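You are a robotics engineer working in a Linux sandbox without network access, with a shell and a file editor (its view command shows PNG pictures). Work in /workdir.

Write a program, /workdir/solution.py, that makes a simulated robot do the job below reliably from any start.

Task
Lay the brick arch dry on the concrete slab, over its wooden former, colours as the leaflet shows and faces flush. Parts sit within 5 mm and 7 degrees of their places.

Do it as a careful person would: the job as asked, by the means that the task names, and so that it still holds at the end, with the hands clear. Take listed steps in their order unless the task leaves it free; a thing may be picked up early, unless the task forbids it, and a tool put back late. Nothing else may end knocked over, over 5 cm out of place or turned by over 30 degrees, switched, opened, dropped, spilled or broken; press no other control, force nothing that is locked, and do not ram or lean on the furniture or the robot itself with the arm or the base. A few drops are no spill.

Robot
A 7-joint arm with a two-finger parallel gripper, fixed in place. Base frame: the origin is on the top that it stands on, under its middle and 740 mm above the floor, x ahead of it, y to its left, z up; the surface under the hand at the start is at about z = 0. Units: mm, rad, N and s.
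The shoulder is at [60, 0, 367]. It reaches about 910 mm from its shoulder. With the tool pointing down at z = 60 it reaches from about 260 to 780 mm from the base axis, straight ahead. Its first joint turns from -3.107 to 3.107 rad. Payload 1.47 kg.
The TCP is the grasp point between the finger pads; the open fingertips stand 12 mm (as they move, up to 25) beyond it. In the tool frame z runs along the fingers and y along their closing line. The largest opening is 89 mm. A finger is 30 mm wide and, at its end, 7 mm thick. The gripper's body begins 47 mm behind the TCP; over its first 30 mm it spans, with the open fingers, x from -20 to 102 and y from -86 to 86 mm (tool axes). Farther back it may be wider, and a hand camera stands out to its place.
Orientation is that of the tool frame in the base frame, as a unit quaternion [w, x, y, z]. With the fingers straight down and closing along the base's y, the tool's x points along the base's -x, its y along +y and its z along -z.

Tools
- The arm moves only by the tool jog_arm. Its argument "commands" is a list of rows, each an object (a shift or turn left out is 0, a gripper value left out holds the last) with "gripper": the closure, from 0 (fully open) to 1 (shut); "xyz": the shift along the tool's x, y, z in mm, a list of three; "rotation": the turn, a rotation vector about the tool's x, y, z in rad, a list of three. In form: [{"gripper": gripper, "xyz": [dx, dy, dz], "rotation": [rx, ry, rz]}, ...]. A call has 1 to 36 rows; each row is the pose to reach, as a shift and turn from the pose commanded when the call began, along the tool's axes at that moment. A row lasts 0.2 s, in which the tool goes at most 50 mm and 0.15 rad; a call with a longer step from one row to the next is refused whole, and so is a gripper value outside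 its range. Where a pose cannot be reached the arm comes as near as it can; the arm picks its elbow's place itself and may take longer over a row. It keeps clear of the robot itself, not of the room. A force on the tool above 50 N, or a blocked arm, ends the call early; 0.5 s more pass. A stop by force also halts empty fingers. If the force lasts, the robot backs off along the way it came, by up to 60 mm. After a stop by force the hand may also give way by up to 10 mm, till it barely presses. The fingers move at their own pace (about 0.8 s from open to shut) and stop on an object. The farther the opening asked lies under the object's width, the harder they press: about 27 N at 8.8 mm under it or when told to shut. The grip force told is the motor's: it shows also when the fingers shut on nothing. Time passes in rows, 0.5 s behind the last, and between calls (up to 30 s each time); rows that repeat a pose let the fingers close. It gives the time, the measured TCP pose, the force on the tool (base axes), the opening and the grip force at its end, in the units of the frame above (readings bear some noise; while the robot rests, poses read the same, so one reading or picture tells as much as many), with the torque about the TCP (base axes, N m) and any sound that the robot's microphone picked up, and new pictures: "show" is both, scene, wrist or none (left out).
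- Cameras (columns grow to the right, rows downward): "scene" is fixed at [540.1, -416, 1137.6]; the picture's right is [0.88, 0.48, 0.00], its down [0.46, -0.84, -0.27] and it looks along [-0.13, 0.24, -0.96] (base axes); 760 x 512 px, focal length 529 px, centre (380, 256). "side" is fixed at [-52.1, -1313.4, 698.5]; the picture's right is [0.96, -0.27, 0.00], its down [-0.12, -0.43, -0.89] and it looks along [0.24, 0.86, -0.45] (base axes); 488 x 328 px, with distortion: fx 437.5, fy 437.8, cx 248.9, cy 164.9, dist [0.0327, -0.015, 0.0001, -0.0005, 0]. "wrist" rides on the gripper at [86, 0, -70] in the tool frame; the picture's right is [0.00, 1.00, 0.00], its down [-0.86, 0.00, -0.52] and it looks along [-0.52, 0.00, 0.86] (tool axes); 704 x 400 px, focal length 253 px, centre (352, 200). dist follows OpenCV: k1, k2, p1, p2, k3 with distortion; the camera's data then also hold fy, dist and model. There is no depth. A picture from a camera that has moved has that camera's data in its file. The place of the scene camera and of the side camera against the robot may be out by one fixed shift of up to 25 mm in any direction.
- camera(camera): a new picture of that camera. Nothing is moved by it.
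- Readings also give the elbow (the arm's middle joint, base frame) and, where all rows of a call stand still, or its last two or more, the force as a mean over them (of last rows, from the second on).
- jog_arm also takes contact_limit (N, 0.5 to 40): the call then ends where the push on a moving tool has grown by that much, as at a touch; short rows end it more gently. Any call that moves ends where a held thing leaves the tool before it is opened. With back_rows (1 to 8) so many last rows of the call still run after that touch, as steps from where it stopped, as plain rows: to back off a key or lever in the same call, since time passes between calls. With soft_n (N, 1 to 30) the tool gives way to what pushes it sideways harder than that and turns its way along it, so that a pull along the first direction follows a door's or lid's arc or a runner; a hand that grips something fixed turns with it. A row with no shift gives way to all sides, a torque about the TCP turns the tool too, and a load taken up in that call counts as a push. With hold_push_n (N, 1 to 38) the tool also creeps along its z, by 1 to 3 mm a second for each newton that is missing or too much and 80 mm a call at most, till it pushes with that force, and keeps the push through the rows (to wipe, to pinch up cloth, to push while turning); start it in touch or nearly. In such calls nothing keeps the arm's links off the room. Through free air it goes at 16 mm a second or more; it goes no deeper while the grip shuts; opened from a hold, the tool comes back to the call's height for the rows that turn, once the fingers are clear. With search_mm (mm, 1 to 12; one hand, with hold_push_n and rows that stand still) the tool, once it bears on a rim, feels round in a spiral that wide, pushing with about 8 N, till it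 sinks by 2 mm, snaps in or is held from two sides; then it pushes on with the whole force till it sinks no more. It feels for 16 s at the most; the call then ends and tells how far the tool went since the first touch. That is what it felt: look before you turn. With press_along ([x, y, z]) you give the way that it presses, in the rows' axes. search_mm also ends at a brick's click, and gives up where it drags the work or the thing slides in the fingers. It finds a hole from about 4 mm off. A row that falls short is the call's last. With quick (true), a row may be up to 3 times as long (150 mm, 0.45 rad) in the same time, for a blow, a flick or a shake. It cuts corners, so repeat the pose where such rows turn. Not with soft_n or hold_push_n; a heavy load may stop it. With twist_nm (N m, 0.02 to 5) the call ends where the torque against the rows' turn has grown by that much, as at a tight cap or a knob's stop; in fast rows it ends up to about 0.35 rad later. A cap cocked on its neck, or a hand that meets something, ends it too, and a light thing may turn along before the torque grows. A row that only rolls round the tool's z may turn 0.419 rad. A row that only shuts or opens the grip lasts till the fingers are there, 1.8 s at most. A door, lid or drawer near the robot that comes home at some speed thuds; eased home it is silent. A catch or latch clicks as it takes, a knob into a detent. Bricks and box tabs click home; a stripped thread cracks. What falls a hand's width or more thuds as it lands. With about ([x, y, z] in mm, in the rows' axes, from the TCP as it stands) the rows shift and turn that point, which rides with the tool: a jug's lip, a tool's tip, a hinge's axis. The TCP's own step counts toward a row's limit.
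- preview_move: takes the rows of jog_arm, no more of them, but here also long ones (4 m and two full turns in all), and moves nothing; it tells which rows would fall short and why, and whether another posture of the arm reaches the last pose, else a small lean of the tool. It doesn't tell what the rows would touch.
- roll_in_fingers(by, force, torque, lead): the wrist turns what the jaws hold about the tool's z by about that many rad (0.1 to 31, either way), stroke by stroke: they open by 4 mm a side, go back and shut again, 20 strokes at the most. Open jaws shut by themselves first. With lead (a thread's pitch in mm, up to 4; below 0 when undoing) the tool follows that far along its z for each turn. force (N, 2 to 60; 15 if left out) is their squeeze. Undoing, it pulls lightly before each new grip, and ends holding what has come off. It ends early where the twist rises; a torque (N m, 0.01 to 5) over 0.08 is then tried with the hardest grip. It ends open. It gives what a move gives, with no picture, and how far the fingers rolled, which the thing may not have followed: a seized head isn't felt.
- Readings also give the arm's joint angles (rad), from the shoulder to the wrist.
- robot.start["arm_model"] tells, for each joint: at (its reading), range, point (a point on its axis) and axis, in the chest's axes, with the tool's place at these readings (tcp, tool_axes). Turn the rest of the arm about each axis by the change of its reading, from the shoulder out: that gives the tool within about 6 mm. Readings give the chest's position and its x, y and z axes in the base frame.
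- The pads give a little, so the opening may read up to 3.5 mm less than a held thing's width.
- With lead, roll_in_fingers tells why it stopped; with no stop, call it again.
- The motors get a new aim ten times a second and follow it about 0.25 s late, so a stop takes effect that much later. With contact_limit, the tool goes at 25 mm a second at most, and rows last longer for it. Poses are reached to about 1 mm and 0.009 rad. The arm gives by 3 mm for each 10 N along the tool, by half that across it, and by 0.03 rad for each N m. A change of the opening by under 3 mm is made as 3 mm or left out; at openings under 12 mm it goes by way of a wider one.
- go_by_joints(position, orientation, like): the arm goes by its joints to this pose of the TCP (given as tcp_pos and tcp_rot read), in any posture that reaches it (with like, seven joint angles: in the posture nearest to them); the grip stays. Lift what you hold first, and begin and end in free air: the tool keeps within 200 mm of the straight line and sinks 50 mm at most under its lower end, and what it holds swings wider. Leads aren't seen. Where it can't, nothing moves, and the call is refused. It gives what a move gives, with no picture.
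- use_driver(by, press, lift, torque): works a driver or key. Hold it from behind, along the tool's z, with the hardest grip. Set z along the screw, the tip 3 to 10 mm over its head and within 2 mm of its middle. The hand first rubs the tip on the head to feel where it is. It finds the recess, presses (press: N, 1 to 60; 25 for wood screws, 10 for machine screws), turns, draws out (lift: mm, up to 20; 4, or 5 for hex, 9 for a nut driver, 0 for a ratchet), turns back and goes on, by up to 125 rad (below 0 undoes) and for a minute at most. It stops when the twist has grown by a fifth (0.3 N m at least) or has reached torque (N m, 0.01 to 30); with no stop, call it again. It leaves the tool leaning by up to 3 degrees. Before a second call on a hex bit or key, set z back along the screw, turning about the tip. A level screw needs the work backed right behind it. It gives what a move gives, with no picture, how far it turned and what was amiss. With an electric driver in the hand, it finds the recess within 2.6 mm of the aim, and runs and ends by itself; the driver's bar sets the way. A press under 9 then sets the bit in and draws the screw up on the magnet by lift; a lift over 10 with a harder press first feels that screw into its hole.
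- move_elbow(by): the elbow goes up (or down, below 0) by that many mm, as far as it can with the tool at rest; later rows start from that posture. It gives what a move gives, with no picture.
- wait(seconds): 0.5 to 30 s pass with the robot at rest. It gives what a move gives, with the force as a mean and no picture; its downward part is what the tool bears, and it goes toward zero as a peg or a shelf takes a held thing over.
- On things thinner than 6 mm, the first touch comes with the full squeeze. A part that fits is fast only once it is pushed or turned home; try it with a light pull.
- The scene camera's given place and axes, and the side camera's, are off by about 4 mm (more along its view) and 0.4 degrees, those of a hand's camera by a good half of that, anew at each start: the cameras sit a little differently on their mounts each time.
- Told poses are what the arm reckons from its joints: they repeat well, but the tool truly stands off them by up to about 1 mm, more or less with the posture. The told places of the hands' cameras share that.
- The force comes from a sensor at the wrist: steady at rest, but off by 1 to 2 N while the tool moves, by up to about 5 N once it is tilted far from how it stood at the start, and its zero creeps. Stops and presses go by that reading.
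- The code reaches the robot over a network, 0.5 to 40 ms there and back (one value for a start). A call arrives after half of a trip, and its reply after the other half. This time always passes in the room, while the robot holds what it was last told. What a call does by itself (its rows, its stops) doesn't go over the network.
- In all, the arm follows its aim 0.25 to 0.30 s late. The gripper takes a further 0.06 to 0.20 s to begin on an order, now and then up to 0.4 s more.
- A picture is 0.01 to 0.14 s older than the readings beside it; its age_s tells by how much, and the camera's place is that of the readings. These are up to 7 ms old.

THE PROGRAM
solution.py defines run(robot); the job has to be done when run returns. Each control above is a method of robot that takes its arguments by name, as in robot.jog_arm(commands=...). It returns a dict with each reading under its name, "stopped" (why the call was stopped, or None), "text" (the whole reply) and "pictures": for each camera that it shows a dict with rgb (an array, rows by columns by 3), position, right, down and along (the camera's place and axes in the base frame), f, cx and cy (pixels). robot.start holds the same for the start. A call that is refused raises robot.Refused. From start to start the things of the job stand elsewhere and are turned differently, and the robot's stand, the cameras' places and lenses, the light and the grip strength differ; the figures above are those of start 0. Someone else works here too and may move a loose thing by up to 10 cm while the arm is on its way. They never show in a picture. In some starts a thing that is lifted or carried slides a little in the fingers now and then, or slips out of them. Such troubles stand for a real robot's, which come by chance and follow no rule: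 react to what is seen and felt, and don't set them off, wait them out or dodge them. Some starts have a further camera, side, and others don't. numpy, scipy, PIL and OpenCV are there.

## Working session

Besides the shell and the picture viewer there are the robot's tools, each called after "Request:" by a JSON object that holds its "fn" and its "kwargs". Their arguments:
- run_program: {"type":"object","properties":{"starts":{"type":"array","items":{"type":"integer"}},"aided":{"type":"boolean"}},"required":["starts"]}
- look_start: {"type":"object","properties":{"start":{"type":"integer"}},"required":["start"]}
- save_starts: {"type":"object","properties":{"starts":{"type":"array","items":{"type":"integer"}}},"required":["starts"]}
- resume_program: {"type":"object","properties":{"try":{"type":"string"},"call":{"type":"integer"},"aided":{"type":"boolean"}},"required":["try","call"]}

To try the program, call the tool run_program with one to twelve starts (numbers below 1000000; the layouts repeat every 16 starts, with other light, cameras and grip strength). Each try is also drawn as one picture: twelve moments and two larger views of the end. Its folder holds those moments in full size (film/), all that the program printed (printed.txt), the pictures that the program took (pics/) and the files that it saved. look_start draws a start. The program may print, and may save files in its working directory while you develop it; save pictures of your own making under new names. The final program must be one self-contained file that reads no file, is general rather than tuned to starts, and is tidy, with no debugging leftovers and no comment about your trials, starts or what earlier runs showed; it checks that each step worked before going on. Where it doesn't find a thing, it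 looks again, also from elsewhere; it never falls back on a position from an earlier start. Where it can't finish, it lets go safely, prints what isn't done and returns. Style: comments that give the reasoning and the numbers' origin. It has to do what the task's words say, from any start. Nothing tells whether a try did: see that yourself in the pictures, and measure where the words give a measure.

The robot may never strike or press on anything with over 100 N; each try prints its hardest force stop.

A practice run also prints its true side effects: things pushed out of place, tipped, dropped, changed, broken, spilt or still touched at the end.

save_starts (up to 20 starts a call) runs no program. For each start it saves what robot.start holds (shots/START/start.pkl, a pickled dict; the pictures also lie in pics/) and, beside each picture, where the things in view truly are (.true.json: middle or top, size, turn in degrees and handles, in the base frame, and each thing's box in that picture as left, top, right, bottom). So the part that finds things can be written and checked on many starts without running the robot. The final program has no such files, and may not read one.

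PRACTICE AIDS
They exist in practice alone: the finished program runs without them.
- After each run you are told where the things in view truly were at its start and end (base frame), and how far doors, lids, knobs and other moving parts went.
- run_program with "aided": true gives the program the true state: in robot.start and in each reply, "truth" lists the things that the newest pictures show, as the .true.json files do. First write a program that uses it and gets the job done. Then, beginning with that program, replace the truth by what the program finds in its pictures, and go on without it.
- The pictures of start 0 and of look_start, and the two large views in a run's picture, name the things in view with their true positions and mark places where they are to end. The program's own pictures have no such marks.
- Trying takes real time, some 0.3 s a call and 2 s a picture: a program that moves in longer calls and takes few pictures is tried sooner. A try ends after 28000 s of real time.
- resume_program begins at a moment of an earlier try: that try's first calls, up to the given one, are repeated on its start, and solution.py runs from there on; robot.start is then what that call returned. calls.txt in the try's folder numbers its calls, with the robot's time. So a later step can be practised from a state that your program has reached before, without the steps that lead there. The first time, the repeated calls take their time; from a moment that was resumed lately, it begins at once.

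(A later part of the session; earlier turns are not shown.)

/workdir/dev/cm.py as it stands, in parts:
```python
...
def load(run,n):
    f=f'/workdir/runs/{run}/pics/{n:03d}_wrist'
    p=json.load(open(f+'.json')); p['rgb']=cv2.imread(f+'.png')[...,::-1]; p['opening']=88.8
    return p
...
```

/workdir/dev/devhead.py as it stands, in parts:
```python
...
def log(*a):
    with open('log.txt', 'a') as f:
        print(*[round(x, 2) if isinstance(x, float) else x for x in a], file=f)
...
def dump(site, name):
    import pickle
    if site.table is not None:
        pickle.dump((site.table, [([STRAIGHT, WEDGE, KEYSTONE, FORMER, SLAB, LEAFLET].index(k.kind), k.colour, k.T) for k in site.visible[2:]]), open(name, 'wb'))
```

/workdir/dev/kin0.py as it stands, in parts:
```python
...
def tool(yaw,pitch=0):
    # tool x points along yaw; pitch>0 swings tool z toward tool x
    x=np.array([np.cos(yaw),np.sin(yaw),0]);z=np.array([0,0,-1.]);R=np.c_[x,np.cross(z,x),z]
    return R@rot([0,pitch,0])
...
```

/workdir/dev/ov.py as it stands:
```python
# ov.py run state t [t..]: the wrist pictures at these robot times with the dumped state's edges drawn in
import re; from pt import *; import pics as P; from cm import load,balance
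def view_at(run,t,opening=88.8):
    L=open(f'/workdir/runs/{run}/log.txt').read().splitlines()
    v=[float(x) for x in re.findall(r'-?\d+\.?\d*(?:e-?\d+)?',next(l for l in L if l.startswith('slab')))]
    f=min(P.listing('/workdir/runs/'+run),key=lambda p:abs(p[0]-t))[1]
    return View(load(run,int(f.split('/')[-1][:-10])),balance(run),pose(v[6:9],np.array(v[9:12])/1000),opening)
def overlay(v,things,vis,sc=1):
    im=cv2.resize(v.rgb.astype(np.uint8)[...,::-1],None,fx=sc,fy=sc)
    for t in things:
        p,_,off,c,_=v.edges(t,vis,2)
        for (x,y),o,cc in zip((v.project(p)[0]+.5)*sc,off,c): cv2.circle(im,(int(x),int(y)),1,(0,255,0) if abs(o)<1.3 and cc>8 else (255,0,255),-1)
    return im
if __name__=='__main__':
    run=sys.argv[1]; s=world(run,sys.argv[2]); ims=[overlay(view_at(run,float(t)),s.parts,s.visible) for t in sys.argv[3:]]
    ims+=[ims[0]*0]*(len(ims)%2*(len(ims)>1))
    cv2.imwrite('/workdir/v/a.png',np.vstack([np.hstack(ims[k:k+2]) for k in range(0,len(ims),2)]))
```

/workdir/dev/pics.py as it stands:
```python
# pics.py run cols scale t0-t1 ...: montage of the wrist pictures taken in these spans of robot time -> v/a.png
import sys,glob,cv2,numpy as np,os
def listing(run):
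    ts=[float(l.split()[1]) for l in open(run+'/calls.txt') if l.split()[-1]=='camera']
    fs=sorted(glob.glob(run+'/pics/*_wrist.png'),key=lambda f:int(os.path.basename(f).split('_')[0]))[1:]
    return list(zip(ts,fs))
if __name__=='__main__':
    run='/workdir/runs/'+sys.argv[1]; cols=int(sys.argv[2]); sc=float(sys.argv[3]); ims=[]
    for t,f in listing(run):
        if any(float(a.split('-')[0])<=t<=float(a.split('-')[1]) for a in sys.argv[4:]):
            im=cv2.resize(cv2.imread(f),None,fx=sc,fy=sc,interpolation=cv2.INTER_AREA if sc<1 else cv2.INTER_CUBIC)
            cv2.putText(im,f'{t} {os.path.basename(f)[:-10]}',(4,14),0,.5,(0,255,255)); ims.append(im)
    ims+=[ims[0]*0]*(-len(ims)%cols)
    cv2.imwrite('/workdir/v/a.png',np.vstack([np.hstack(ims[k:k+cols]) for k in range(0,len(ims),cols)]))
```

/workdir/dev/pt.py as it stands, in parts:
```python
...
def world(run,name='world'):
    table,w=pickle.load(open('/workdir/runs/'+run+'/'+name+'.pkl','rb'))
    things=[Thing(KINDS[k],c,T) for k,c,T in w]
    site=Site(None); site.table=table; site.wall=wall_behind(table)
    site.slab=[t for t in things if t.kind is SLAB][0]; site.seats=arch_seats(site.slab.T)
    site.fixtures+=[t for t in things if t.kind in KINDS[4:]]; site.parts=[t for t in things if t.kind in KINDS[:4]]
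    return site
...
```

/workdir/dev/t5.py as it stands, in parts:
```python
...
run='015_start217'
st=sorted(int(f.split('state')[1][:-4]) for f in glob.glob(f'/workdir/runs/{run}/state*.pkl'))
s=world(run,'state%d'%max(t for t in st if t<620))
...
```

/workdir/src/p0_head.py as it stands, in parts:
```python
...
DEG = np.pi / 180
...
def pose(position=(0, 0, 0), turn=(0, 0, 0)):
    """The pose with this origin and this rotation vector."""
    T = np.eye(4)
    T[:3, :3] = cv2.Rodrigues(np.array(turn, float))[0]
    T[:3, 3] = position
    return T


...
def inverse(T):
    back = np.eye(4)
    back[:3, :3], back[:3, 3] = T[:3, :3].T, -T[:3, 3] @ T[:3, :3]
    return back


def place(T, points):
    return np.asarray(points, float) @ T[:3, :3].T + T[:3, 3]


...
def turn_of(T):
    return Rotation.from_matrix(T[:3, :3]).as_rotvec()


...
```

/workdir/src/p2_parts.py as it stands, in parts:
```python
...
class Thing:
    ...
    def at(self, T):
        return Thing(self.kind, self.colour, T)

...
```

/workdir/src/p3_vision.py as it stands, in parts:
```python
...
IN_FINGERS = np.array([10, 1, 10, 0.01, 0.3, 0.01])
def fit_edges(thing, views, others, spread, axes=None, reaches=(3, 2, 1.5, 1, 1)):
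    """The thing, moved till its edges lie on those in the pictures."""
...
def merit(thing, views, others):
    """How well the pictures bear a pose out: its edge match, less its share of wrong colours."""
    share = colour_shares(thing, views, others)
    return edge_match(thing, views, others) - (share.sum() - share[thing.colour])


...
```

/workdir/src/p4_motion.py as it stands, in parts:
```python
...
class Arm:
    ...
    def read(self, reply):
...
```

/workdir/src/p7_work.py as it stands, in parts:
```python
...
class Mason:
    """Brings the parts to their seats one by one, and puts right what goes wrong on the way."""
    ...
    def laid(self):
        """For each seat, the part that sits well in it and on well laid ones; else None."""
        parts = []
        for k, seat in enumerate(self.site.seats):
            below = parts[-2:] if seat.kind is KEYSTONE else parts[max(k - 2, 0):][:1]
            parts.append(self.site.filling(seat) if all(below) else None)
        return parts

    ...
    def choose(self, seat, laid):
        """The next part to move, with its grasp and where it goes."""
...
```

```bash
cd /workdir; for r in 202 210; do echo == $r; awk '/^MOVE/{n++} n==1' runs/015_start$r/log.txt | awk '/held/{f=1} f' | cut -c1-210 | head -32; done
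```

```text
== 202
  held [ 0.62 -0.46  0.25] [ 0.02 -1.95  0.2 ] match 0.93
    jog 109.1 5 [358.7 -73.9 280.4] err [-0.33 -0.22  0.1 ] 7.75 F [ 0.  -0.1 -3.8] w 43.9 elb 6 
    jog 112.6 5 [358.8 -74.1 210.9] err [-0.23 -0.42 -0.21] 5.66 F [ 0.  -0.2 -3.6] w 43.9 elb 6 
  slid? [0.19 0.6 ] match 0.92 0.93
  drift [-0.    0.2   0.05] [-0.   -0.01  0.16] 0.82
    jog 114.2 3 [359.6 -73.3 199.1] err [ 0.57  0.38 11.99] 7.22 F [-0.1 -0.1 -3.4] w 43.9 elb 5 stopped in row 2: the force on the tool changed by as much as was asked; the commanded pose now lies on the row's
    jog 115.7 14 [359.5 -74.  199.5] err [ 0.47 -0.32 15.89] 4.65 F [-0.2 -0.6 -2.5] w 43.9 elb 6 stopped in row 5: the force on the tool changed by as much as was asked; the commanded pose now lies on the row'
  at [ 0.21 -0.44 18.41] 0.27 F [-0.2 -0.4  1.1]
    jog 116.6 2 [359.  -73.5 202.5] err [-0.5  0.5  0. ] 3.36 F [-0.1 -0.1 -3.6] w 43.9 elb 6 
    jog 118.5 16 [358.9 -73.7 199.6] err [-0.13 -0.02 15.99] 5.82 F [ 0.   0.3 -2.9] w 43.9 elb 6 stopped in row 7: the force on the tool changed by as much as was asked; the commanded pose now lies on the row'
  at [ 0.11  0.1  18.52] 0.33 F [0.  0.5 0.7]
    jog 119.4 2 [358.5 -73.6 202.3] err [-0.4  0.1 -0.3] 0.0 F [-0.1  0.1 -3.9] w 43.9 elb 6 
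    jog 121.2 16 [359.3 -73.9 199.5] err [ 0.27 -0.22 15.89] 5.82 F [ 0.2  0.  -3.1] w 43.9 elb 6 stopped in row 6: the force on the tool changed by as much as was asked; the commanded pose now lies on the row'
  at [ 0.25 -0.33 18.42] 0.33 F [0.2 0.2 0.5]
    jog 122.2 2 [359.1 -73.6 202.6] err [-0.2  0.3  0.1] 0.0 F [ 0.  -0.1 -3.6] w 43.9 elb 6 
    jog 124.0 16 [358.7 -73.5 199.3] err [-0.33  0.18 15.69] 4.89 F [-0.1  0.  -2.7] w 43.9 elb 6 stopped in row 6: the force on the tool changed by as much as was asked; the commanded pose now lies on the row'
  at [ 0.01  0.42 18.21] 0.28 F [-0.1  0.2  0.9]
    jog 124.9 2 [358.5 -73.4 202.3] err [-0.2  0.1  0. ] 2.0 F [-0.1  0.1 -3.8] w 43.9 elb 6 
    jog 126.7 16 [358.8 -73.3 199.1] err [-0.23  0.38 15.49] 5.82 F [ 0.   0.1 -3.1] w 43.9 elb 7 stopped in row 6: the force on the tool changed by as much as was asked; the commanded pose now lies on the row'
  at [ 0.32  0.45 18.02] 0.33 F [0.  0.3 0.5]
    jog 127.7 2 [358.7 -73.4 202.5] err [-0.1 -0.1  0.4] 0.0 F [ 0.1 -0.2 -3.8] w 43.9 elb 6 
  outcome blocked
    jog 129.8 6 [358.8 -73.2 232.3] err [0.05 0.15 0.  ] 0.0 F [-0.1  0.  -3.7] w 43.9 elb 7 
  held [-0.08  0.05 -0.19] [ 0.04 -0.41 -0.16] match 0.93
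    jog 131.5 5 [417.4 -87.1 279.6] err [ 0.35  0.47 -0.4 ] 0.0 F [-0.2  0.1 -3.7] w 43.9 elb 5 
    jog swing 133.8 [ 312.2 -296.3  281.4] err [ 0.24  0.42 -0.04] 2.22 jerr 0.03 w 43.9 
    jog swing 136.0 [  92.9 -409.9  281.7] err [ 0.94 -0.48  0.08] 1.75 jerr 0.05 w 43.9 
    jog swing 137.5 [-165.2 -368.3  279.8] err [-0.44  0.64 -0.23] 5.55 jerr 0.09 w 43.9 
  held [ 0.07 -0.08 -0.04] [ 0.05 -0.27  0.  ] match 0.97
    jog 139.3 2 [-165.1 -369.1  280.6] err [-0.1  -0.42  0.69] 2.59 F [ 0.  -0.1 -3.9] w 43.9 elb 2 
    jog 143.7 6 [-165.  -368.4  189.7] err [-0.    0.28 -0.55] 2.59 F [-0.1 -0.1 -3.6] w 43.9 elb 3 
  slid? [0.05 0.12] match 0.97 0.97
== 210
  held [0.53 0.31 0.58] [ 0.09 -1.03  0.03] match 0.92
    jog 112.8 2 [305.3 159.4 279.7] err [-0.17 -0.19 -0.17] 4.67 F [ 0.1 -0.2 -3.8] w 44.0 elb 7 
    jog 116.4 5 [305.4 159.2 207.8] err [-0.07 -0.39  0.78] 4.67 F [ 0.3 -0.2 -3.4] w 44.0 elb 5 
  slid? [0.44 1.86] match 0.84 0.95
  drift [ 0.98 -0.51 -0.08] [-0.01  0.08  0.43] 0.44
    jog 117.9 3 [304.8 159.5 195.6] err [-0.67 -0.09 12.58] 6.42 F [ 0.5 -0.7 -2.4] w 44.0 elb 5 stopped in row 2: the force on the tool changed by as much as was asked; the commanded pose now lies on the row's
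    jog 119.4 14 [305.2 159.4 195.6] err [-0.27 -0.19 16.08] 4.7 F [ 0.2 -0.6 -2.5] w 44.0 elb 5 stopped in row 5: the force on the tool changed by as much as was asked; the commanded pose now lies on the row's
  at [-0.28  0.49 18.58] 0.27 F [-0.1 -0.4  0.9]
    jog 120.3 2 [305.1 159.6 198.6] err [-0.1  0.2  0. ] 2.82 F [ 0.4 -0.1 -3.6] w 44.0 elb 5 
    jog 122.2 16 [305.5 159.7 195.4] err [ 0.03  0.11 15.88] 3.59 F [ 0.2  0.  -3.4] w 44.0 elb 5 stopped in row 7: the force on the tool changed by as much as was asked; the commanded pose now lies on the row'
  at [ 0.09  0.11 18.38] 0.21 F [-0.1  0.2  0. ]
    jog 123.2 2 [305.  159.7 198.4] err [-0.5  0.   0. ] 2.0 F [ 0.  -0.1 -3.5] w 44.0 elb 6 
    jog 125.0 16 [305.4 159.9 195.6] err [-0.07  0.31 16.08] 5.04 F [ 0.  -0.5 -3.1] w 44.0 elb 5 stopped in row 6: the force on the tool changed by as much as was asked; the commanded pose now lies on the row'
  at [ 0.37  0.29 18.58] 0.29 F [-0.3 -0.3  0.3]
    jog 125.9 2 [305.5 160.  198.4] err [ 0.1  0.1 -0.2] 2.82 F [ 0.2  0.1 -3.3] w 44.0 elb 5 
    jog 127.8 16 [305.2 158.9 195.5] err [-0.27 -0.69 15.98] 8.58 F [ 0.1 -0.2 -2.6] w 44.0 elb 6 stopped in row 7: the force on the tool changed by as much as was asked; the commanded pose now lies on the row'
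  at [-0.7   0.45 18.48] 0.49 F [-0.2  0.   0.8]
    jog 128.8 2 [305.  159.  198.1] err [-0.2  0.1 -0.4] 7.37 F [ 0.1 -0.3 -3.8] w 44.0 elb 6 
    jog 130.7 16 [305.1 159.  195.3] err [-0.37 -0.59 15.78] 7.86 F [-0.5 -0.3 -2.8] w 44.0 elb 6 stopped in row 7: the force on the tool changed by as much as was asked; the commanded pose now lies on the row'
  at [-0.68  0.16 18.28] 0.45 F [-0.8 -0.1  0.6]
    jog 131.7 2 [304.5 159.5 198.9] err [0.09 0.59 0.6 ] 2.0 F [ 0.3 -0.3 -3.3] w 44.0 elb 7 
  outcome blocked
    jog 133.8 6 [304.6 159.2 228.6] err [ 0.15 -0.01  0.  ] 1.0 F [ 0.2 -0.3 -3.6] w 44.0 elb 10 
  held [-0.26  0.18 -0.5 ] [-0.23  0.88 -0.05] match 0.85
    jog 135.3 4 [304.7 159.7 279.6] err [ 0.17  0.5  -0.4 ] 1.5 F [ 0.1  0.  -3.6] w 44.0 elb 13 
    jog swing 136.8 [382.6 -25.9 284.2] err [-0.36 -0.93  0.3 ] 4.05 jerr 0.01 w 44.0 
    jog swing 139.0 [ 326.1 -237.9  284.7] err [0.99 1.17 0.6 ] 3.78 jerr 0.01 w 44.0 
    jog swing 140.5 [ 129.8 -383.7  280.2] err [-0.19  0.64  0.15] 1.47 jerr 0.0 w 44.0 
  held [ 0.34 -0.1   0.08] [ 0.1  -1.14 -0.09] match 0.98
    jog 142.3 2 [ 131.  -385.2  279.7] err [-0.14 -0.21 -0.42] 2.07 F [-0.2 -0.2 -3.7] w 44.0 elb 1 
    jog 146.8 6 [ 131.5 -385.1  187.1] err [ 0.36 -0.11  0.08] 2.07 F [-0.2 -0.2 -3.7] w 44.0 elb 1 
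  slid? [0.39 1.95] match 0.83 0.98
```

```bash
cd /workdir; for r in runs/013* runs/014* runs/015*; do grep -v "^    jog" $r/log.txt | awk -v r=${r#runs/} '/^MOVE/{f=($3=="wooden" && $0~/ 12[45]\.[0-9]* *\] cost/); if(f) printf "\n%s lean %s/%s", r,$(NF-3),$(NF-2)} f&&/^  held/&&!d{gsub(/ +/," "); printf "%s", $0} f&&/outcome/{printf " %s", $2; f=0}' ; done | cut -c1-130
```

```text
013_start10 lean 0/0 held [ 1.17 0.01 -0.11] [-0.12 -1.61 0.21] match 0.98 seated
013_start11 lean 0/0 held [-0.36 -0.07 -0.92] [ 0.12 -0.75 -0.01] match 0.96 seated
013_start13 lean 0/0 held [-0.51 0.64 -1.69] [ 0.15 -0.48 0.08] match 0.87 seated
013_start14 lean 0/0 held [-0.44 0.35 -0.65] [-0.16 0.08 -0.14] match 0.94 seated
013_start15 lean 0/0 held [ 0.45 0.1 -0.8 ] [-0.05 -0.56 -0.4 ] match 0.89 seated
013_start6 lean 0/0 held [ 0.13 -0.3 -1.38] [-0.1 -0.46 0.08] match 0.81 seated
013_start7 lean 0/0 held [ 0.25 0.62 -0.88] [ 0.42 -0.2 0.09] match 0.92 seated
013_start8 lean 0/0 held [-0.59 0.35 -0.86] [-0.12 -0.55 0.15] match 0.81 seated
013_start9 lean 0/0 held [0.09 0.04 1.53] [-0.09 0.53 -0.08] match 0.86 seated
014_start100 lean 70/0
014_start100 lean 70/0 held [-0.37 0.36 -0.01] [-0.11 3.39 -0.07] match 0.8 seated
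014_start101 lean 10/10 held [ 0.65 -0.58 -0.75] [ 0.1 -0.84 0.19] match 0.84 seated
014_start103 lean 0/0 held [ 0.18 1.39 -0.98] [ 0.64 -0.73 0.04] match 0.92 seated
014_start104 lean 0/0 held [ 0.81 -0.17 -0.87] [-0.02 -0.98 -0.17] match 0.87 seated
014_start107 lean 0/0 held [ 0.06 0.75 -0.74] [-0.23 -1.03 -0.09] match 0.91 seated
015_start200 lean 0/0 held [-0.08 0.13 -0.63] [-0.09 1.28 -0.05] match 0.82 seated
015_start206 lean 0/0 held [-0.34 0.1 -0.67] [-0.2 -0.67 -0.17] match 0.92 seated
015_start207 lean 0/0 held [ 0.97 -0.06 -0.69] [-0.38 0.04 0.07] match 0.82 seated
015_start208 lean 0/0 held [ 0.57 0.81 -1.29] [ 0.31 -1.26 -0.07] match 0.81 seated
015_start209 lean 0/0 held [-0.05 0.67 -1.17] [-0.11 -0.88 -0.18] match 0.87 seated
015_start211 lean 10/10 held [ 0.08 0.55 -0.49] [0.29 0. 0.14] match 0.8 seated
015_start214 lean 0/0 held [ 0.24 0.45 -0.84] [-0.06 -0.66 0.16] match 0.97 seated
```

```bash
cd /workdir/dev; python3 pics.py 015_start202 2 0.9 107-113 185-205
```

```text
(no output)
```

View /workdir/v/a.png

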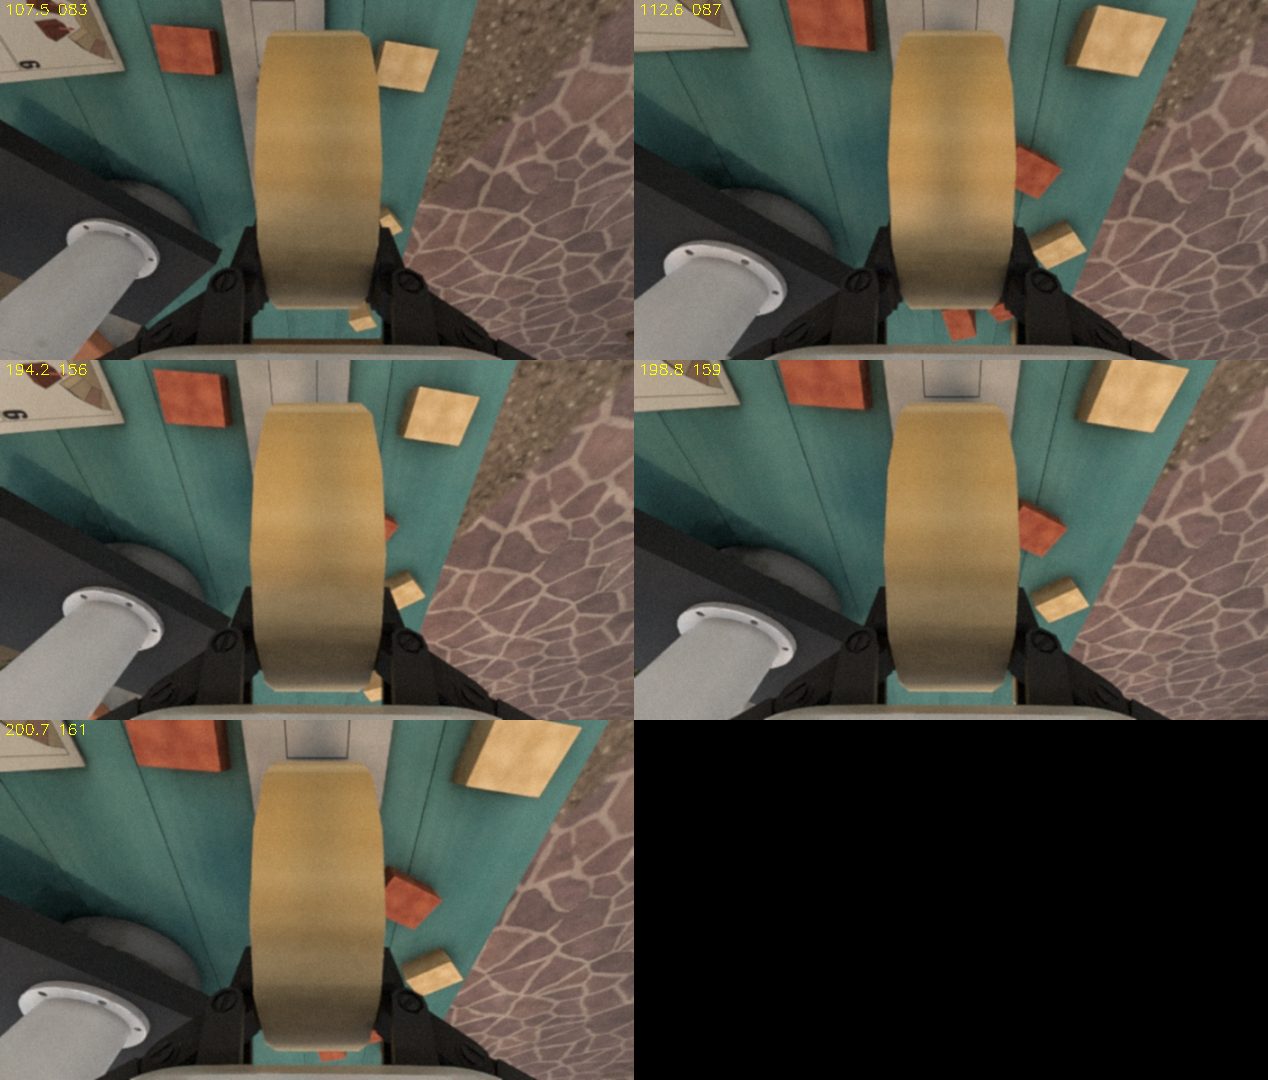

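```bash
cd /workdir; awk '/^MOVE 8/{f=1} f' runs/015_start209/log.txt | grep -v "swing" | awk '/^MOVE 9/{exit} 1' | grep -v "^    jog.*elb [0-9]* $" | cut -c1-170 | head -44; echo; awk '/^MOVE 10/{f=1} f' runs/015_start209/log.txt | grep -v "swing" | awk '/blocked/{exit} 1' | grep -v "^    jog.*elb [0-9]* $" | cut -c1-150
```

```text
MOVE 8 beige wedge brick [300.31 405.74  21.02] -> [305.58  -9.47 132.4 ] cost 0.1 w 50.0 lean 0 0 real 6210.69
  refit beige wedge brick [299.92 405.05  20.97] moved [-0.39 -0.69 -0.05] 0.07 match 0.97 True
  held [-0.45 -0.3   0.19] [ 0.08 -0.33 -0.12] match 0.86
  slid? [0.11 0.05] match 0.9 0.91
  drift [-0.25 -0.03 -0.01] [ 0.23  0.01 -0.87] 0.92
  slid? [0.06 0.13] match 0.93 0.93
  drift [-0.1  -0.12  0.03] [ 0.32 -0.01 -1.29] 0.91
    jog 390.2 7 [305.8 -15.  143.1] err [ 0.51 -1.2   3.74] 3.31 F [-0.1  0.8 -2.5] w 50.0 elb 5 stopped in row 3: the force on the tool changed by as much as was asked; 
  at [-1.31 -0.53  3.77] 0.26 F [-0.3  0.3  0.1]
    jog 392.6 5 [305.3 -15.7 143.3] err [ 0.01 -0.71  1.75] 3.31 F [-0.1  0.8 -2.5] w 50.0 elb 5 stopped in row 5: the force on the tool changed by as much as was asked; 
  at [-2.01 -0.02  3.97] 0.26 F [-0.3  0.3  0.1]
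    jog 395.1 5 [306.3 -15.3 143.1] err [ 1.01 -0.31  1.55] 3.31 F [ 0.2  0.7 -2.9] w 50.0 elb 5 stopped in row 5: the force on the tool changed by as much as was asked; 
  at [-1.61 -1.03  3.77] 0.26 F [ 0.   0.2 -0.3]
    jog 397.5 5 [305.7 -16.  143.2] err [ 0.41 -1.01  1.65] 3.31 F [ 0.2  0.6 -2.4] w 50.0 elb 5 stopped in row 5: the force on the tool changed by as much as was asked; 
  at [-2.31 -0.42  3.87] 0.26 F [0.  0.1 0.2]
    jog 400.0 5 [306.  -15.6 143.1] err [ 0.71 -0.61  1.55] 3.31 F [ 0.4  0.9 -2.4] w 50.0 elb 5 stopped in row 5: the force on the tool changed by as much as was asked; 
  at [-1.91 -0.73  3.77] 0.26 F [0.2 0.4 0.2]
  outcome blocked
  held [ 0.16 -0.01  3.15] [-0.06 -0.01 -0.01] match 0.93
  held [-0.07  0.03 -0.08] [-0.04 -0.16 -0.1 ] match 0.98
  slid? [0.2 0.1] match 0.98 0.98
  slid? [0.23 0.12] match 0.98 0.98
  at [-0.04 -0.21 -0.04] 0.18 F [ 0.3 -0.6  0.4]
  outcome seated
  refit beige wedge brick [  25.58 -395.61   20.77] moved [ 0.37 -0.57 -0.13] 0.23 match 0.97 True
  LAID []
  refit red straight brick [303.91 232.4   96.69] moved [-1.56  2.95  1.26] 3.14 match 0.91 False
  ARCH [[0.6, 1.7], [0.8, 1.1], [0.6, 0.8], [0.5, 1.6], [0.6, 1.7], [2.8, 2.8], [1.4, 1.8], [0.4, 0.5], [238.7, 159.5], [280.3, 60.3], [309.4, 25.6], [83.0, 39.5], [210.0
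MOVE 8 beige wedge brick [  25.58 -395.61   20.77] -> [305.58  -9.47 132.4 ] cost 0.12 w 50.0 lean 0 0 real 6306.35
  refit beige wedge brick [  25.61 -395.68   20.8 ] moved [ 0.04 -0.08  0.03] 0.16 match 0.96 True
  held [ 0.05 -0.69 42.32] [0.19 4.29 0.2 ] match 0.94
  slid? [0.28 0.26] match 0.93 0.92
  drift [-0.08 -0.29  0.04] [ 0.08 -0.04 -0.3 ] 0.93
  slid? [0.38 0.24] match 0.9 0.9
  drift [-0.41 -0.38 -0.14] [ 0.71  0.02 -0.49] 0.95
  at [-0.24 -0.87  0.4 ] 0.15 F [-0.5  0.6  1.8]
  outcome seated
  refit beige wedge brick [306.73 -10.45 132.01] moved [ 0.28 -0.74 -0.79] 0.67 match 0.94 False
  drift [-0.53 -0.27 -0.01] [ 0.49 -0.   -0.17] 0.97
  LAID [(8, array([-0.46, -0.84, -0.38]), 0.6)]

MOVE 10 red wedge brick [197.55 511.19  36.22] -> [305.62   4.93 171.91] cost 0.68 w 50.0 lean 30 30 real 6454.1
  refit red wedge brick [198.39 510.72  36.09] moved [ 0.84 -0.47 -0.12] 0.31 match 0.96 True
  held [-1.08 -0.22 -0.96] [-0.   -2.67 -0.04] match 0.93
  slid? [0.57 1.09] match 0.95 0.95
  drift [ 0.07 -0.17 -0.19] [ 0.11 -0.03 -0.65] 0.84
  slid? [0.41 0.51] match 0.95 0.95
  drift [-0.   -0.23 -0.25] [-0.   -0.08 -0.02] 0.83
    jog 607.2 4 [305.6  -0.3 186.6] err [0.01 0.27 1.89] 1.41 F [-0.3  0.  -2.2] w 50.0 elb 1 stopped in row 4: the force on the tool changed by as mu
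  at [-0.13 -0.24  4.09] 0.08 F [0.  0.1 0. ]
    jog 609.7 5 [304.8  -0.4 186.6] err [-0.79  0.17  1.89] 1.41 F [-0.5  0.3 -2.4] w 50.0 elb 1 stopped in row 5: the force on the tool changed by as
  at [-0.23  0.56  4.09] 0.08 F [-0.2  0.4 -0.2]
    jog 612.4 5 [305.5  -0.4 186.5] err [-0.09  0.17  1.79] 1.49 F [ 0.2  0.3 -2.2] w 50.0 elb 1 stopped in row 5: the force on the tool changed by as
  at [-0.21 -0.12  4.  ] 0.09 F [0.5 0.4 0. ]
    jog 614.9 5 [305.8  -0.  186.2] err [-0.34  0.15  1.43] 1.82 F [ 0.   0.1 -2.1] w 50.0 elb 2 stopped in row 5: the force on the tool changed by as
  at [ 0.19 -0.46  3.7 ] 0.11 F [0.3 0.2 0.1]
    jog 617.4 5 [305.9   0.  186.5] err [-0.24  0.15  1.73] 1.82 F [-0.2  0.4 -2.2] w 50.0 elb 2 stopped in row 5: the force on the tool changed by as
  at [ 0.18 -0.56  4.  ] 0.11 F [0.1 0.5 0. ]
```

```bash
cd /workdir; awk '/^MOVE 12/{n++} n==2' runs/015_start210/log.txt | grep -v "swing" | grep -v "^    jog.*elb [0-9]* $" | cut -c1-150 | head -60
```

```text
MOVE 12 beige wedge brick [ 181.64 -359.14   20.37] -> [305.55  82.04 202.43] cost 0.43 w 50.0 lean 10 30 real 6552.13
  refit beige wedge brick [ 181.36 -358.81   20.34] moved [-0.28  0.33 -0.03] 0.1 match 0.96 True
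  held [-1.23 -0.01  0.83] [ 0.12 -1.18  0.03] match 0.84
  slid? [1.07 0.28] match 0.82 0.64
  drift [ 0.61 -0.24  0.93] [ 0.04  0.04 -0.24] 0.94
  slid? [0.27 0.2 ] match 0.92 0.93
  drift [ 1.62 -0.16  0.88] [0.02 0.2  0.09] 0.85
    jog 663.2 4 [306.5  87.  219.7] err [ 0.91 -0.09  2.42] 5.21 F [-0.2 -0.2 -2.3] w 50.0 elb 1 stopped in row 4: the force on the tool changed by as
  at [ 2.07 -1.06  5.76] 0.29 F [-0.4  0.4  0.1]
    jog 665.6 6 [305.7  87.7 220.2] err [0.62 0.14 3.02] 5.21 F [ 0.  -0.7 -2.6] w 50.0 elb 0 stopped in row 5: the force on the tool changed by as mu
  at [ 2.77 -0.26  6.26] 0.29 F [-0.2 -0.1 -0.2]
    jog 668.1 6 [305.1  87.9 220.3] err [0.02 0.34 3.12] 4.07 F [ 0.  -0.5 -2.4] w 50.0 elb 1 stopped in row 5: the force on the tool changed by as mu
  at [2.96 0.32 6.37] 0.24 F [-0.2  0.1  0. ]
    jog 670.6 6 [304.9  87.7 219.8] err [-0.18  0.14  2.62] 4.62 F [-0.3 -1.9 -1.6] w 50.0 elb 0 stopped in row 5: the force on the tool changed by as
  at [2.74 0.54 5.87] 0.27 F [-0.5 -1.3  0.8]
    jog 673.1 6 [304.9  87.1 219.5] err [0.05 0.19 2.19] 7.91 F [ 0.1 -0.5 -2.4] w 50.0 elb 1 stopped in row 5: the force on the tool changed by as mu
  at [2.14 0.44 5.57] 0.45 F [-0.1  0.1  0. ]
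  outcome blocked
  held [ 0.13  0.03 -1.03] [-0.18 -5.34  0.06] match 0.86
  held [-0.64 -0.03 -0.26] [-0.03  2.69 -0.03] match 0.8
  slid? [2.8  4.49] match 0.96 0.66
  outcome slid
  held [-0.92 -0.01  0.31] [ 0.1   3.11 -0.06] match 0.71
  slid? [3.23 1.37] match 0.96 0.56
  outcome slid
  held [-0.11  0.01  0.1 ] [-0.05  0.22  0.01] match 0.71
  slid? [3.27 1.09] match 0.96 0.57
  outcome slid
  held [ 0.09  0.01 -0.05] [-0.05 -0.3  -0.01] match 0.72
  slid? [3.22 1.48] match 0.95 0.56
  outcome slid
  held [ 2.62 -0.02  1.89] [ 0.12  1.34 -0.02] match 0.97
  held [ 0.16 -0.04 -0.03] [ 0.04 -0.6   0.11] match 0.96
  slid? [0.2 0.7] match 0.96 0.96
  slid? [0.19 0.63] match 0.96 0.97
  at [-0.01  0.16 -0.1 ] 0.38 F [-0.4  0.   0.4]
  outcome seated
  refit beige wedge brick [  30.89 -384.94   20.41] moved [ 0.05  0.07 -0.42] 0.26 match 0.96 True
  LAID []
  refit beige wedge brick [306.2  238.16 203.56] moved [0.36 0.44 2.29] 0.37 match 0.98 False
  refit beige wedge brick [305.41 279.41 131.92] moved [-0.5   0.78  1.74] 1.22 match 0.95 False
  ARCH [[0.7, 0.1], [1.1, 0.3], [0.7, 0.6], [0.8, 0.4], [1.1, 0.9], [1.7, 1.0], [1.6, 0.3], [1.4, 0.8], [3.6, 0.3], [0.3, 0.4], [1.3, 1.1], [1.5, 0.8]
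```

```bash
cd /workdir; awk '/^MOVE 10/{f=1} f' runs/015_start209/log.txt | grep -v "^    jog" | awk '/blocked/{f=1} f' | head -3; cd dev; python3 pics.py 015_start210 3 0.65 652-662 678-680 685-700
```

```text
  outcome blocked
  held [0.14 0.02 0.09] [-0.06  0.35  0.09] match 0.93
  REFUSED [-0.95 -0.12 -0.03  2.73  0.25  0.35  0.51] [-1.66  0.06  0.    2.95  0.01 -0.43 -0.  ]
```

View /workdir/v/a.png

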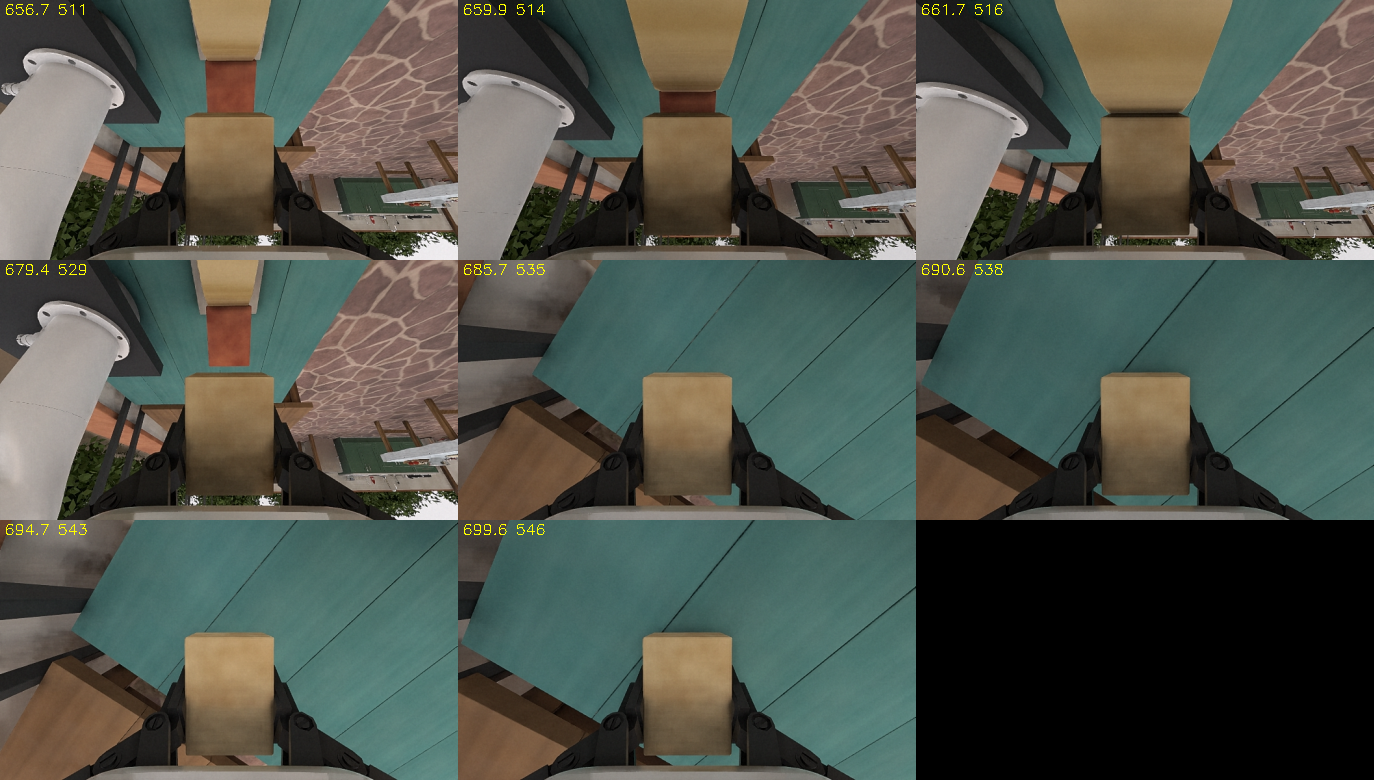

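```bash
cd /workdir/dev; cat > mkheld.py <<'E'
# collects (run, time of in-hand pictures, kind, colour, expected pose in the tool frame, state) -> v/held_<k>.pkl
import re; from ov import *
out=[]
for run in sys.argv[2:]:
    L=open(f'/workdir/runs/{run}/log.txt').read().splitlines(); t=0; cur=None
    states=sorted(int(f.split('state')[1][:-4]) for f in glob.glob(f'/workdir/runs/{run}/state*.pkl')); n=-1
    for l in L:
        w=l.split()
        if w[:1]==['jog']: t=float(w[2] if w[1]=='swing' else w[1])
        if w[:1]==['MOVE']:
            n+=1; cur=None; s=world(run,'state%d'%states[n]); m=Mason(None,s); laid=m.laid()
            part,(c,g,end)=m.choose(s.seats[laid.index(None)],laid)
            v=[float(x) for x in re.findall(r'-?\d+\.?\d*',l[l.index('['):])]
            if abs(c-v[6])<.011 and np.linalg.norm(part.centre-v[:3])<.1:
                cur=dict(run=run,state=states[n],k=s.parts.index(part),T=inverse(g.T),w=g.width,ts=[],at=[]); out.append(cur)
        if cur and w[:1] in(['held'],['slid?']): cur['ts'].append(t)
        if cur and w[:1]==['at']: cur['at'].append(l)
        if w[:1]==['outcome']: cur=None
pickle.dump(out,open(f'/workdir/v/held_{sys.argv[1]}.pkl','wb')); print(len(out))
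E
(python3 mkheld.py a 015_start202 015_start205 015_start206 015_start210 015_start214 014_start108 &  python3 mkheld.py b 015_start208 015_start209 015_start200 015_start201 014_start107 014_start100; wait)
```

```text
108
111
```

```bash
cd /workdir/dev; cat > th.py <<'E'
from ov import *
import functools, cm
import ov; ov.balance=functools.cache(cm.balance)
D=pickle.load(open(f'/workdir/v/held_{sys.argv[1]}.pkl','rb')); R=[]
SPREADS={'t1':[.1,.5,.1,.005,.001,.005],'t2':[.25,.5,.25,.005,.003,.005]}
for d in D:
    s=world(d['run'],'state%d'%d['state']); p=s.parts.pop(d['k'])
    for t in d['ts'][:2]:
        v=view_at(d['run'],t,d['w']); e=p.at(v.tool@d['T']); pads=v.tool@pose(Z*6)
        def fit(start,sp,reaches=(6,4,2,1.5,1)):
            f=fit_edges(start,[v],s.parts,np.array(sp),pads,reaches=reaches)
            h=inverse(v.tool)@f.T
            return np.r_[merit(f,[v],s.parts),place(h,p.kind.centre)-place(d['T'],p.kind.centre),turn_of(h@inverse(d['T']))/DEG]
        r=dict(run=d['run'],t=t,kind=p.kind.name,exp=merit(e,[v],s.parts),free=fit(e,IN_FINGERS),near=fit(e,IN_FINGERS,(2,1.5,1)),at=d['at'])
        for k,sp in SPREADS.items(): r[k]=fit(e,sp,(3,2,1.5,1))
        r['multi']=[fit(e.at(pads@pose([x,0,z],Y*a)@inverse(pads)@e.T),IN_FINGERS,(3,2,1.5,1)) for x,z,a in ((2.5,0,0),(-2.5,0,0),(0,2.5,0),(0,-2.5,0),(0,0,.05),(0,0,-.05))]
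        R.append(r)
pickle.dump(R,open(f'/workdir/v/heldres_{sys.argv[1]}.pkl','wb'))
E
time (python3 th.py a & python3 th.py b; wait); cat > th2.py <<'E'
import pickle,numpy as np
np.set_printoptions(precision=2,suppress=True,linewidth=200)
R=[r for k in 'ab' for r in pickle.load(open(f'/workdir/v/heldres_{k}.pkl','rb'))]
slip=('209','200','201')
for kind in sorted({r['kind'] for r in R}):
    Q=[r for r in R if r['kind']==kind and not r['run'].endswith(slip)]
    print(kind,len(Q),'exp merit',np.percentile([r['exp'] for r in Q],[5,50]))
    for r in Q: r['best']=max([r['free'],r['near'],*r['multi']],key=lambda x:x[0])
    for k in ('free','near','best','t2','t1'):
        A=np.array([r[k] for r in Q]); print('  ',k,'merit',np.percentile(A[:,0],[0,5,50]),'mean',A[:,[1,3,5]].mean(0),'sd',A[:,[1,3,5]].std(0),'max',abs(A[:,[1,3,5]]).max(0),'gain of best',np.percentile([r['best'][0]-r[k][0] for r in Q],[50,90,100]))
E
python3 th2.py
```

```text
keystone 22 exp merit [0.17 0.57]
   free merit [0.85 0.86 0.94] mean [-1.08  0.29 -0.25] sd [0.59 0.73 0.41] max [2.55 2.11 1.45] gain of best [0.   0.03 0.12]
   near merit [0.83 0.85 0.94] mean [-1.08  0.27 -0.26] sd [0.58 0.68 0.44] max [2.55 2.1  1.45] gain of best [0.   0.03 0.12]
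   best merit [0.88 0.88 0.95] mean [-1.05  0.12 -0.19] sd [0.57 0.83 0.45] max [2.55 2.11 1.45] gain of best [0. 0. 0.]
   t2 merit [0.58 0.59 0.93] mean [-0.57 -0.03 -0.06] sd [0.26 0.24 0.16] max [0.98 0.53 0.42] gain of best [0.01 0.26 0.37]
   t1 merit [0.43 0.44 0.73] mean [-0.17 -0.08  0.01] sd [0.1  0.1  0.03] max [0.4  0.33 0.06] gain of best [0.22 0.5  0.54]
straight brick 114 exp merit [0.32 0.66]
   free merit [0.82 0.85 0.95] mean [-0.98  0.72 -0.13] sd [0.52 0.8  0.57] max [2.29 3.04 1.87] gain of best [0.   0.02 0.08]
   near merit [0.67 0.84 0.94] mean [-0.97  0.75 -0.12] sd [0.54 0.74 0.53] max [2.34 3.04 1.34] gain of best [0.   0.05 0.21]
   best merit [0.83 0.87 0.95] mean [-0.95  0.69 -0.05] sd [0.53 0.82 0.54] max [2.31 3.04 1.15] gain of best [0. 0. 0.]
   t2 merit [0.43 0.63 0.9 ] mean [-0.49  0.16  0.03] sd [0.36 0.36 0.15] max [1.43 0.89 0.43] gain of best [0.03 0.24 0.52]
   t1 merit [0.28 0.48 0.74] mean [-0.09 -0.01 -0.  ] sd [0.1  0.1  0.02] max [0.36 0.25 0.06] gain of best [0.19 0.44 0.67]
wedge brick 152 exp merit [0.24 0.68]
   free merit [0.71 0.93 0.96] mean [-0.68  0.41 -0.02] sd [0.66 0.85 0.55] max [2.63 2.61 2.22] gain of best [0.   0.01 0.2 ]
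   near merit [0.59 0.87 0.96] mean [-0.69  0.4  -0.09] sd [0.67 0.81 0.61] max [2.63 2.61 3.59] gain of best [0.   0.02 0.37]
   best merit [0.91 0.93 0.96] mean [-0.69  0.41 -0.02] sd [0.66 0.87 0.58] max [2.63 2.61 2.52] gain of best [0. 0. 0.]
   t2 merit [0.54 0.71 0.96] mean [-0.42  0.17 -0.02] sd [0.41 0.49 0.15] max [1.23 1.23 0.45] gain of best [0.   0.13 0.4 ]
   t1 merit [0.08 0.41 0.9 ] mean [-0.12 -0.02  0.  ] sd [0.17 0.19 0.03] max [0.5  0.46 0.09] gain of best [0.06 0.43 0.87]
wooden former 22 exp merit [-0.14  0.67]
   free merit [-0.06  0.05  0.88] mean [ 0.63 -1.25  1.04] sd [1.21 3.55 5.24] max [ 5.71 14.9  23.86] gain of best [0.   0.03 0.17]
   near merit [-0.17 -0.03  0.86] mean [ 0.33 -0.25 -0.15] sd [0.43 0.72 1.03] max [1.04 1.38 2.12] gain of best [0.   0.08 0.19]
   best merit [-0.06  0.06  0.9 ] mean [ 0.56 -1.24  1.46] sd [1.24 3.56 5.37] max [ 5.71 14.9  23.86] gain of best [0. 0. 0.]
   t2 merit [-0.17 -0.12  0.82] mean [ 0.25 -0.15  0.08] sd [0.22 0.57 0.08] max [0.58 1.19 0.23] gain of best [0.03 0.1  0.19]
   t1 merit [-0.17 -0.13  0.81] mean [ 0.12 -0.08  0.03] sd [0.16 0.15 0.04] max [0.36 0.29 0.09] gain of best [0.1  0.19 0.4 ]
real	0m58.759s
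user	1m9.137s
sys	0m2.590s
```

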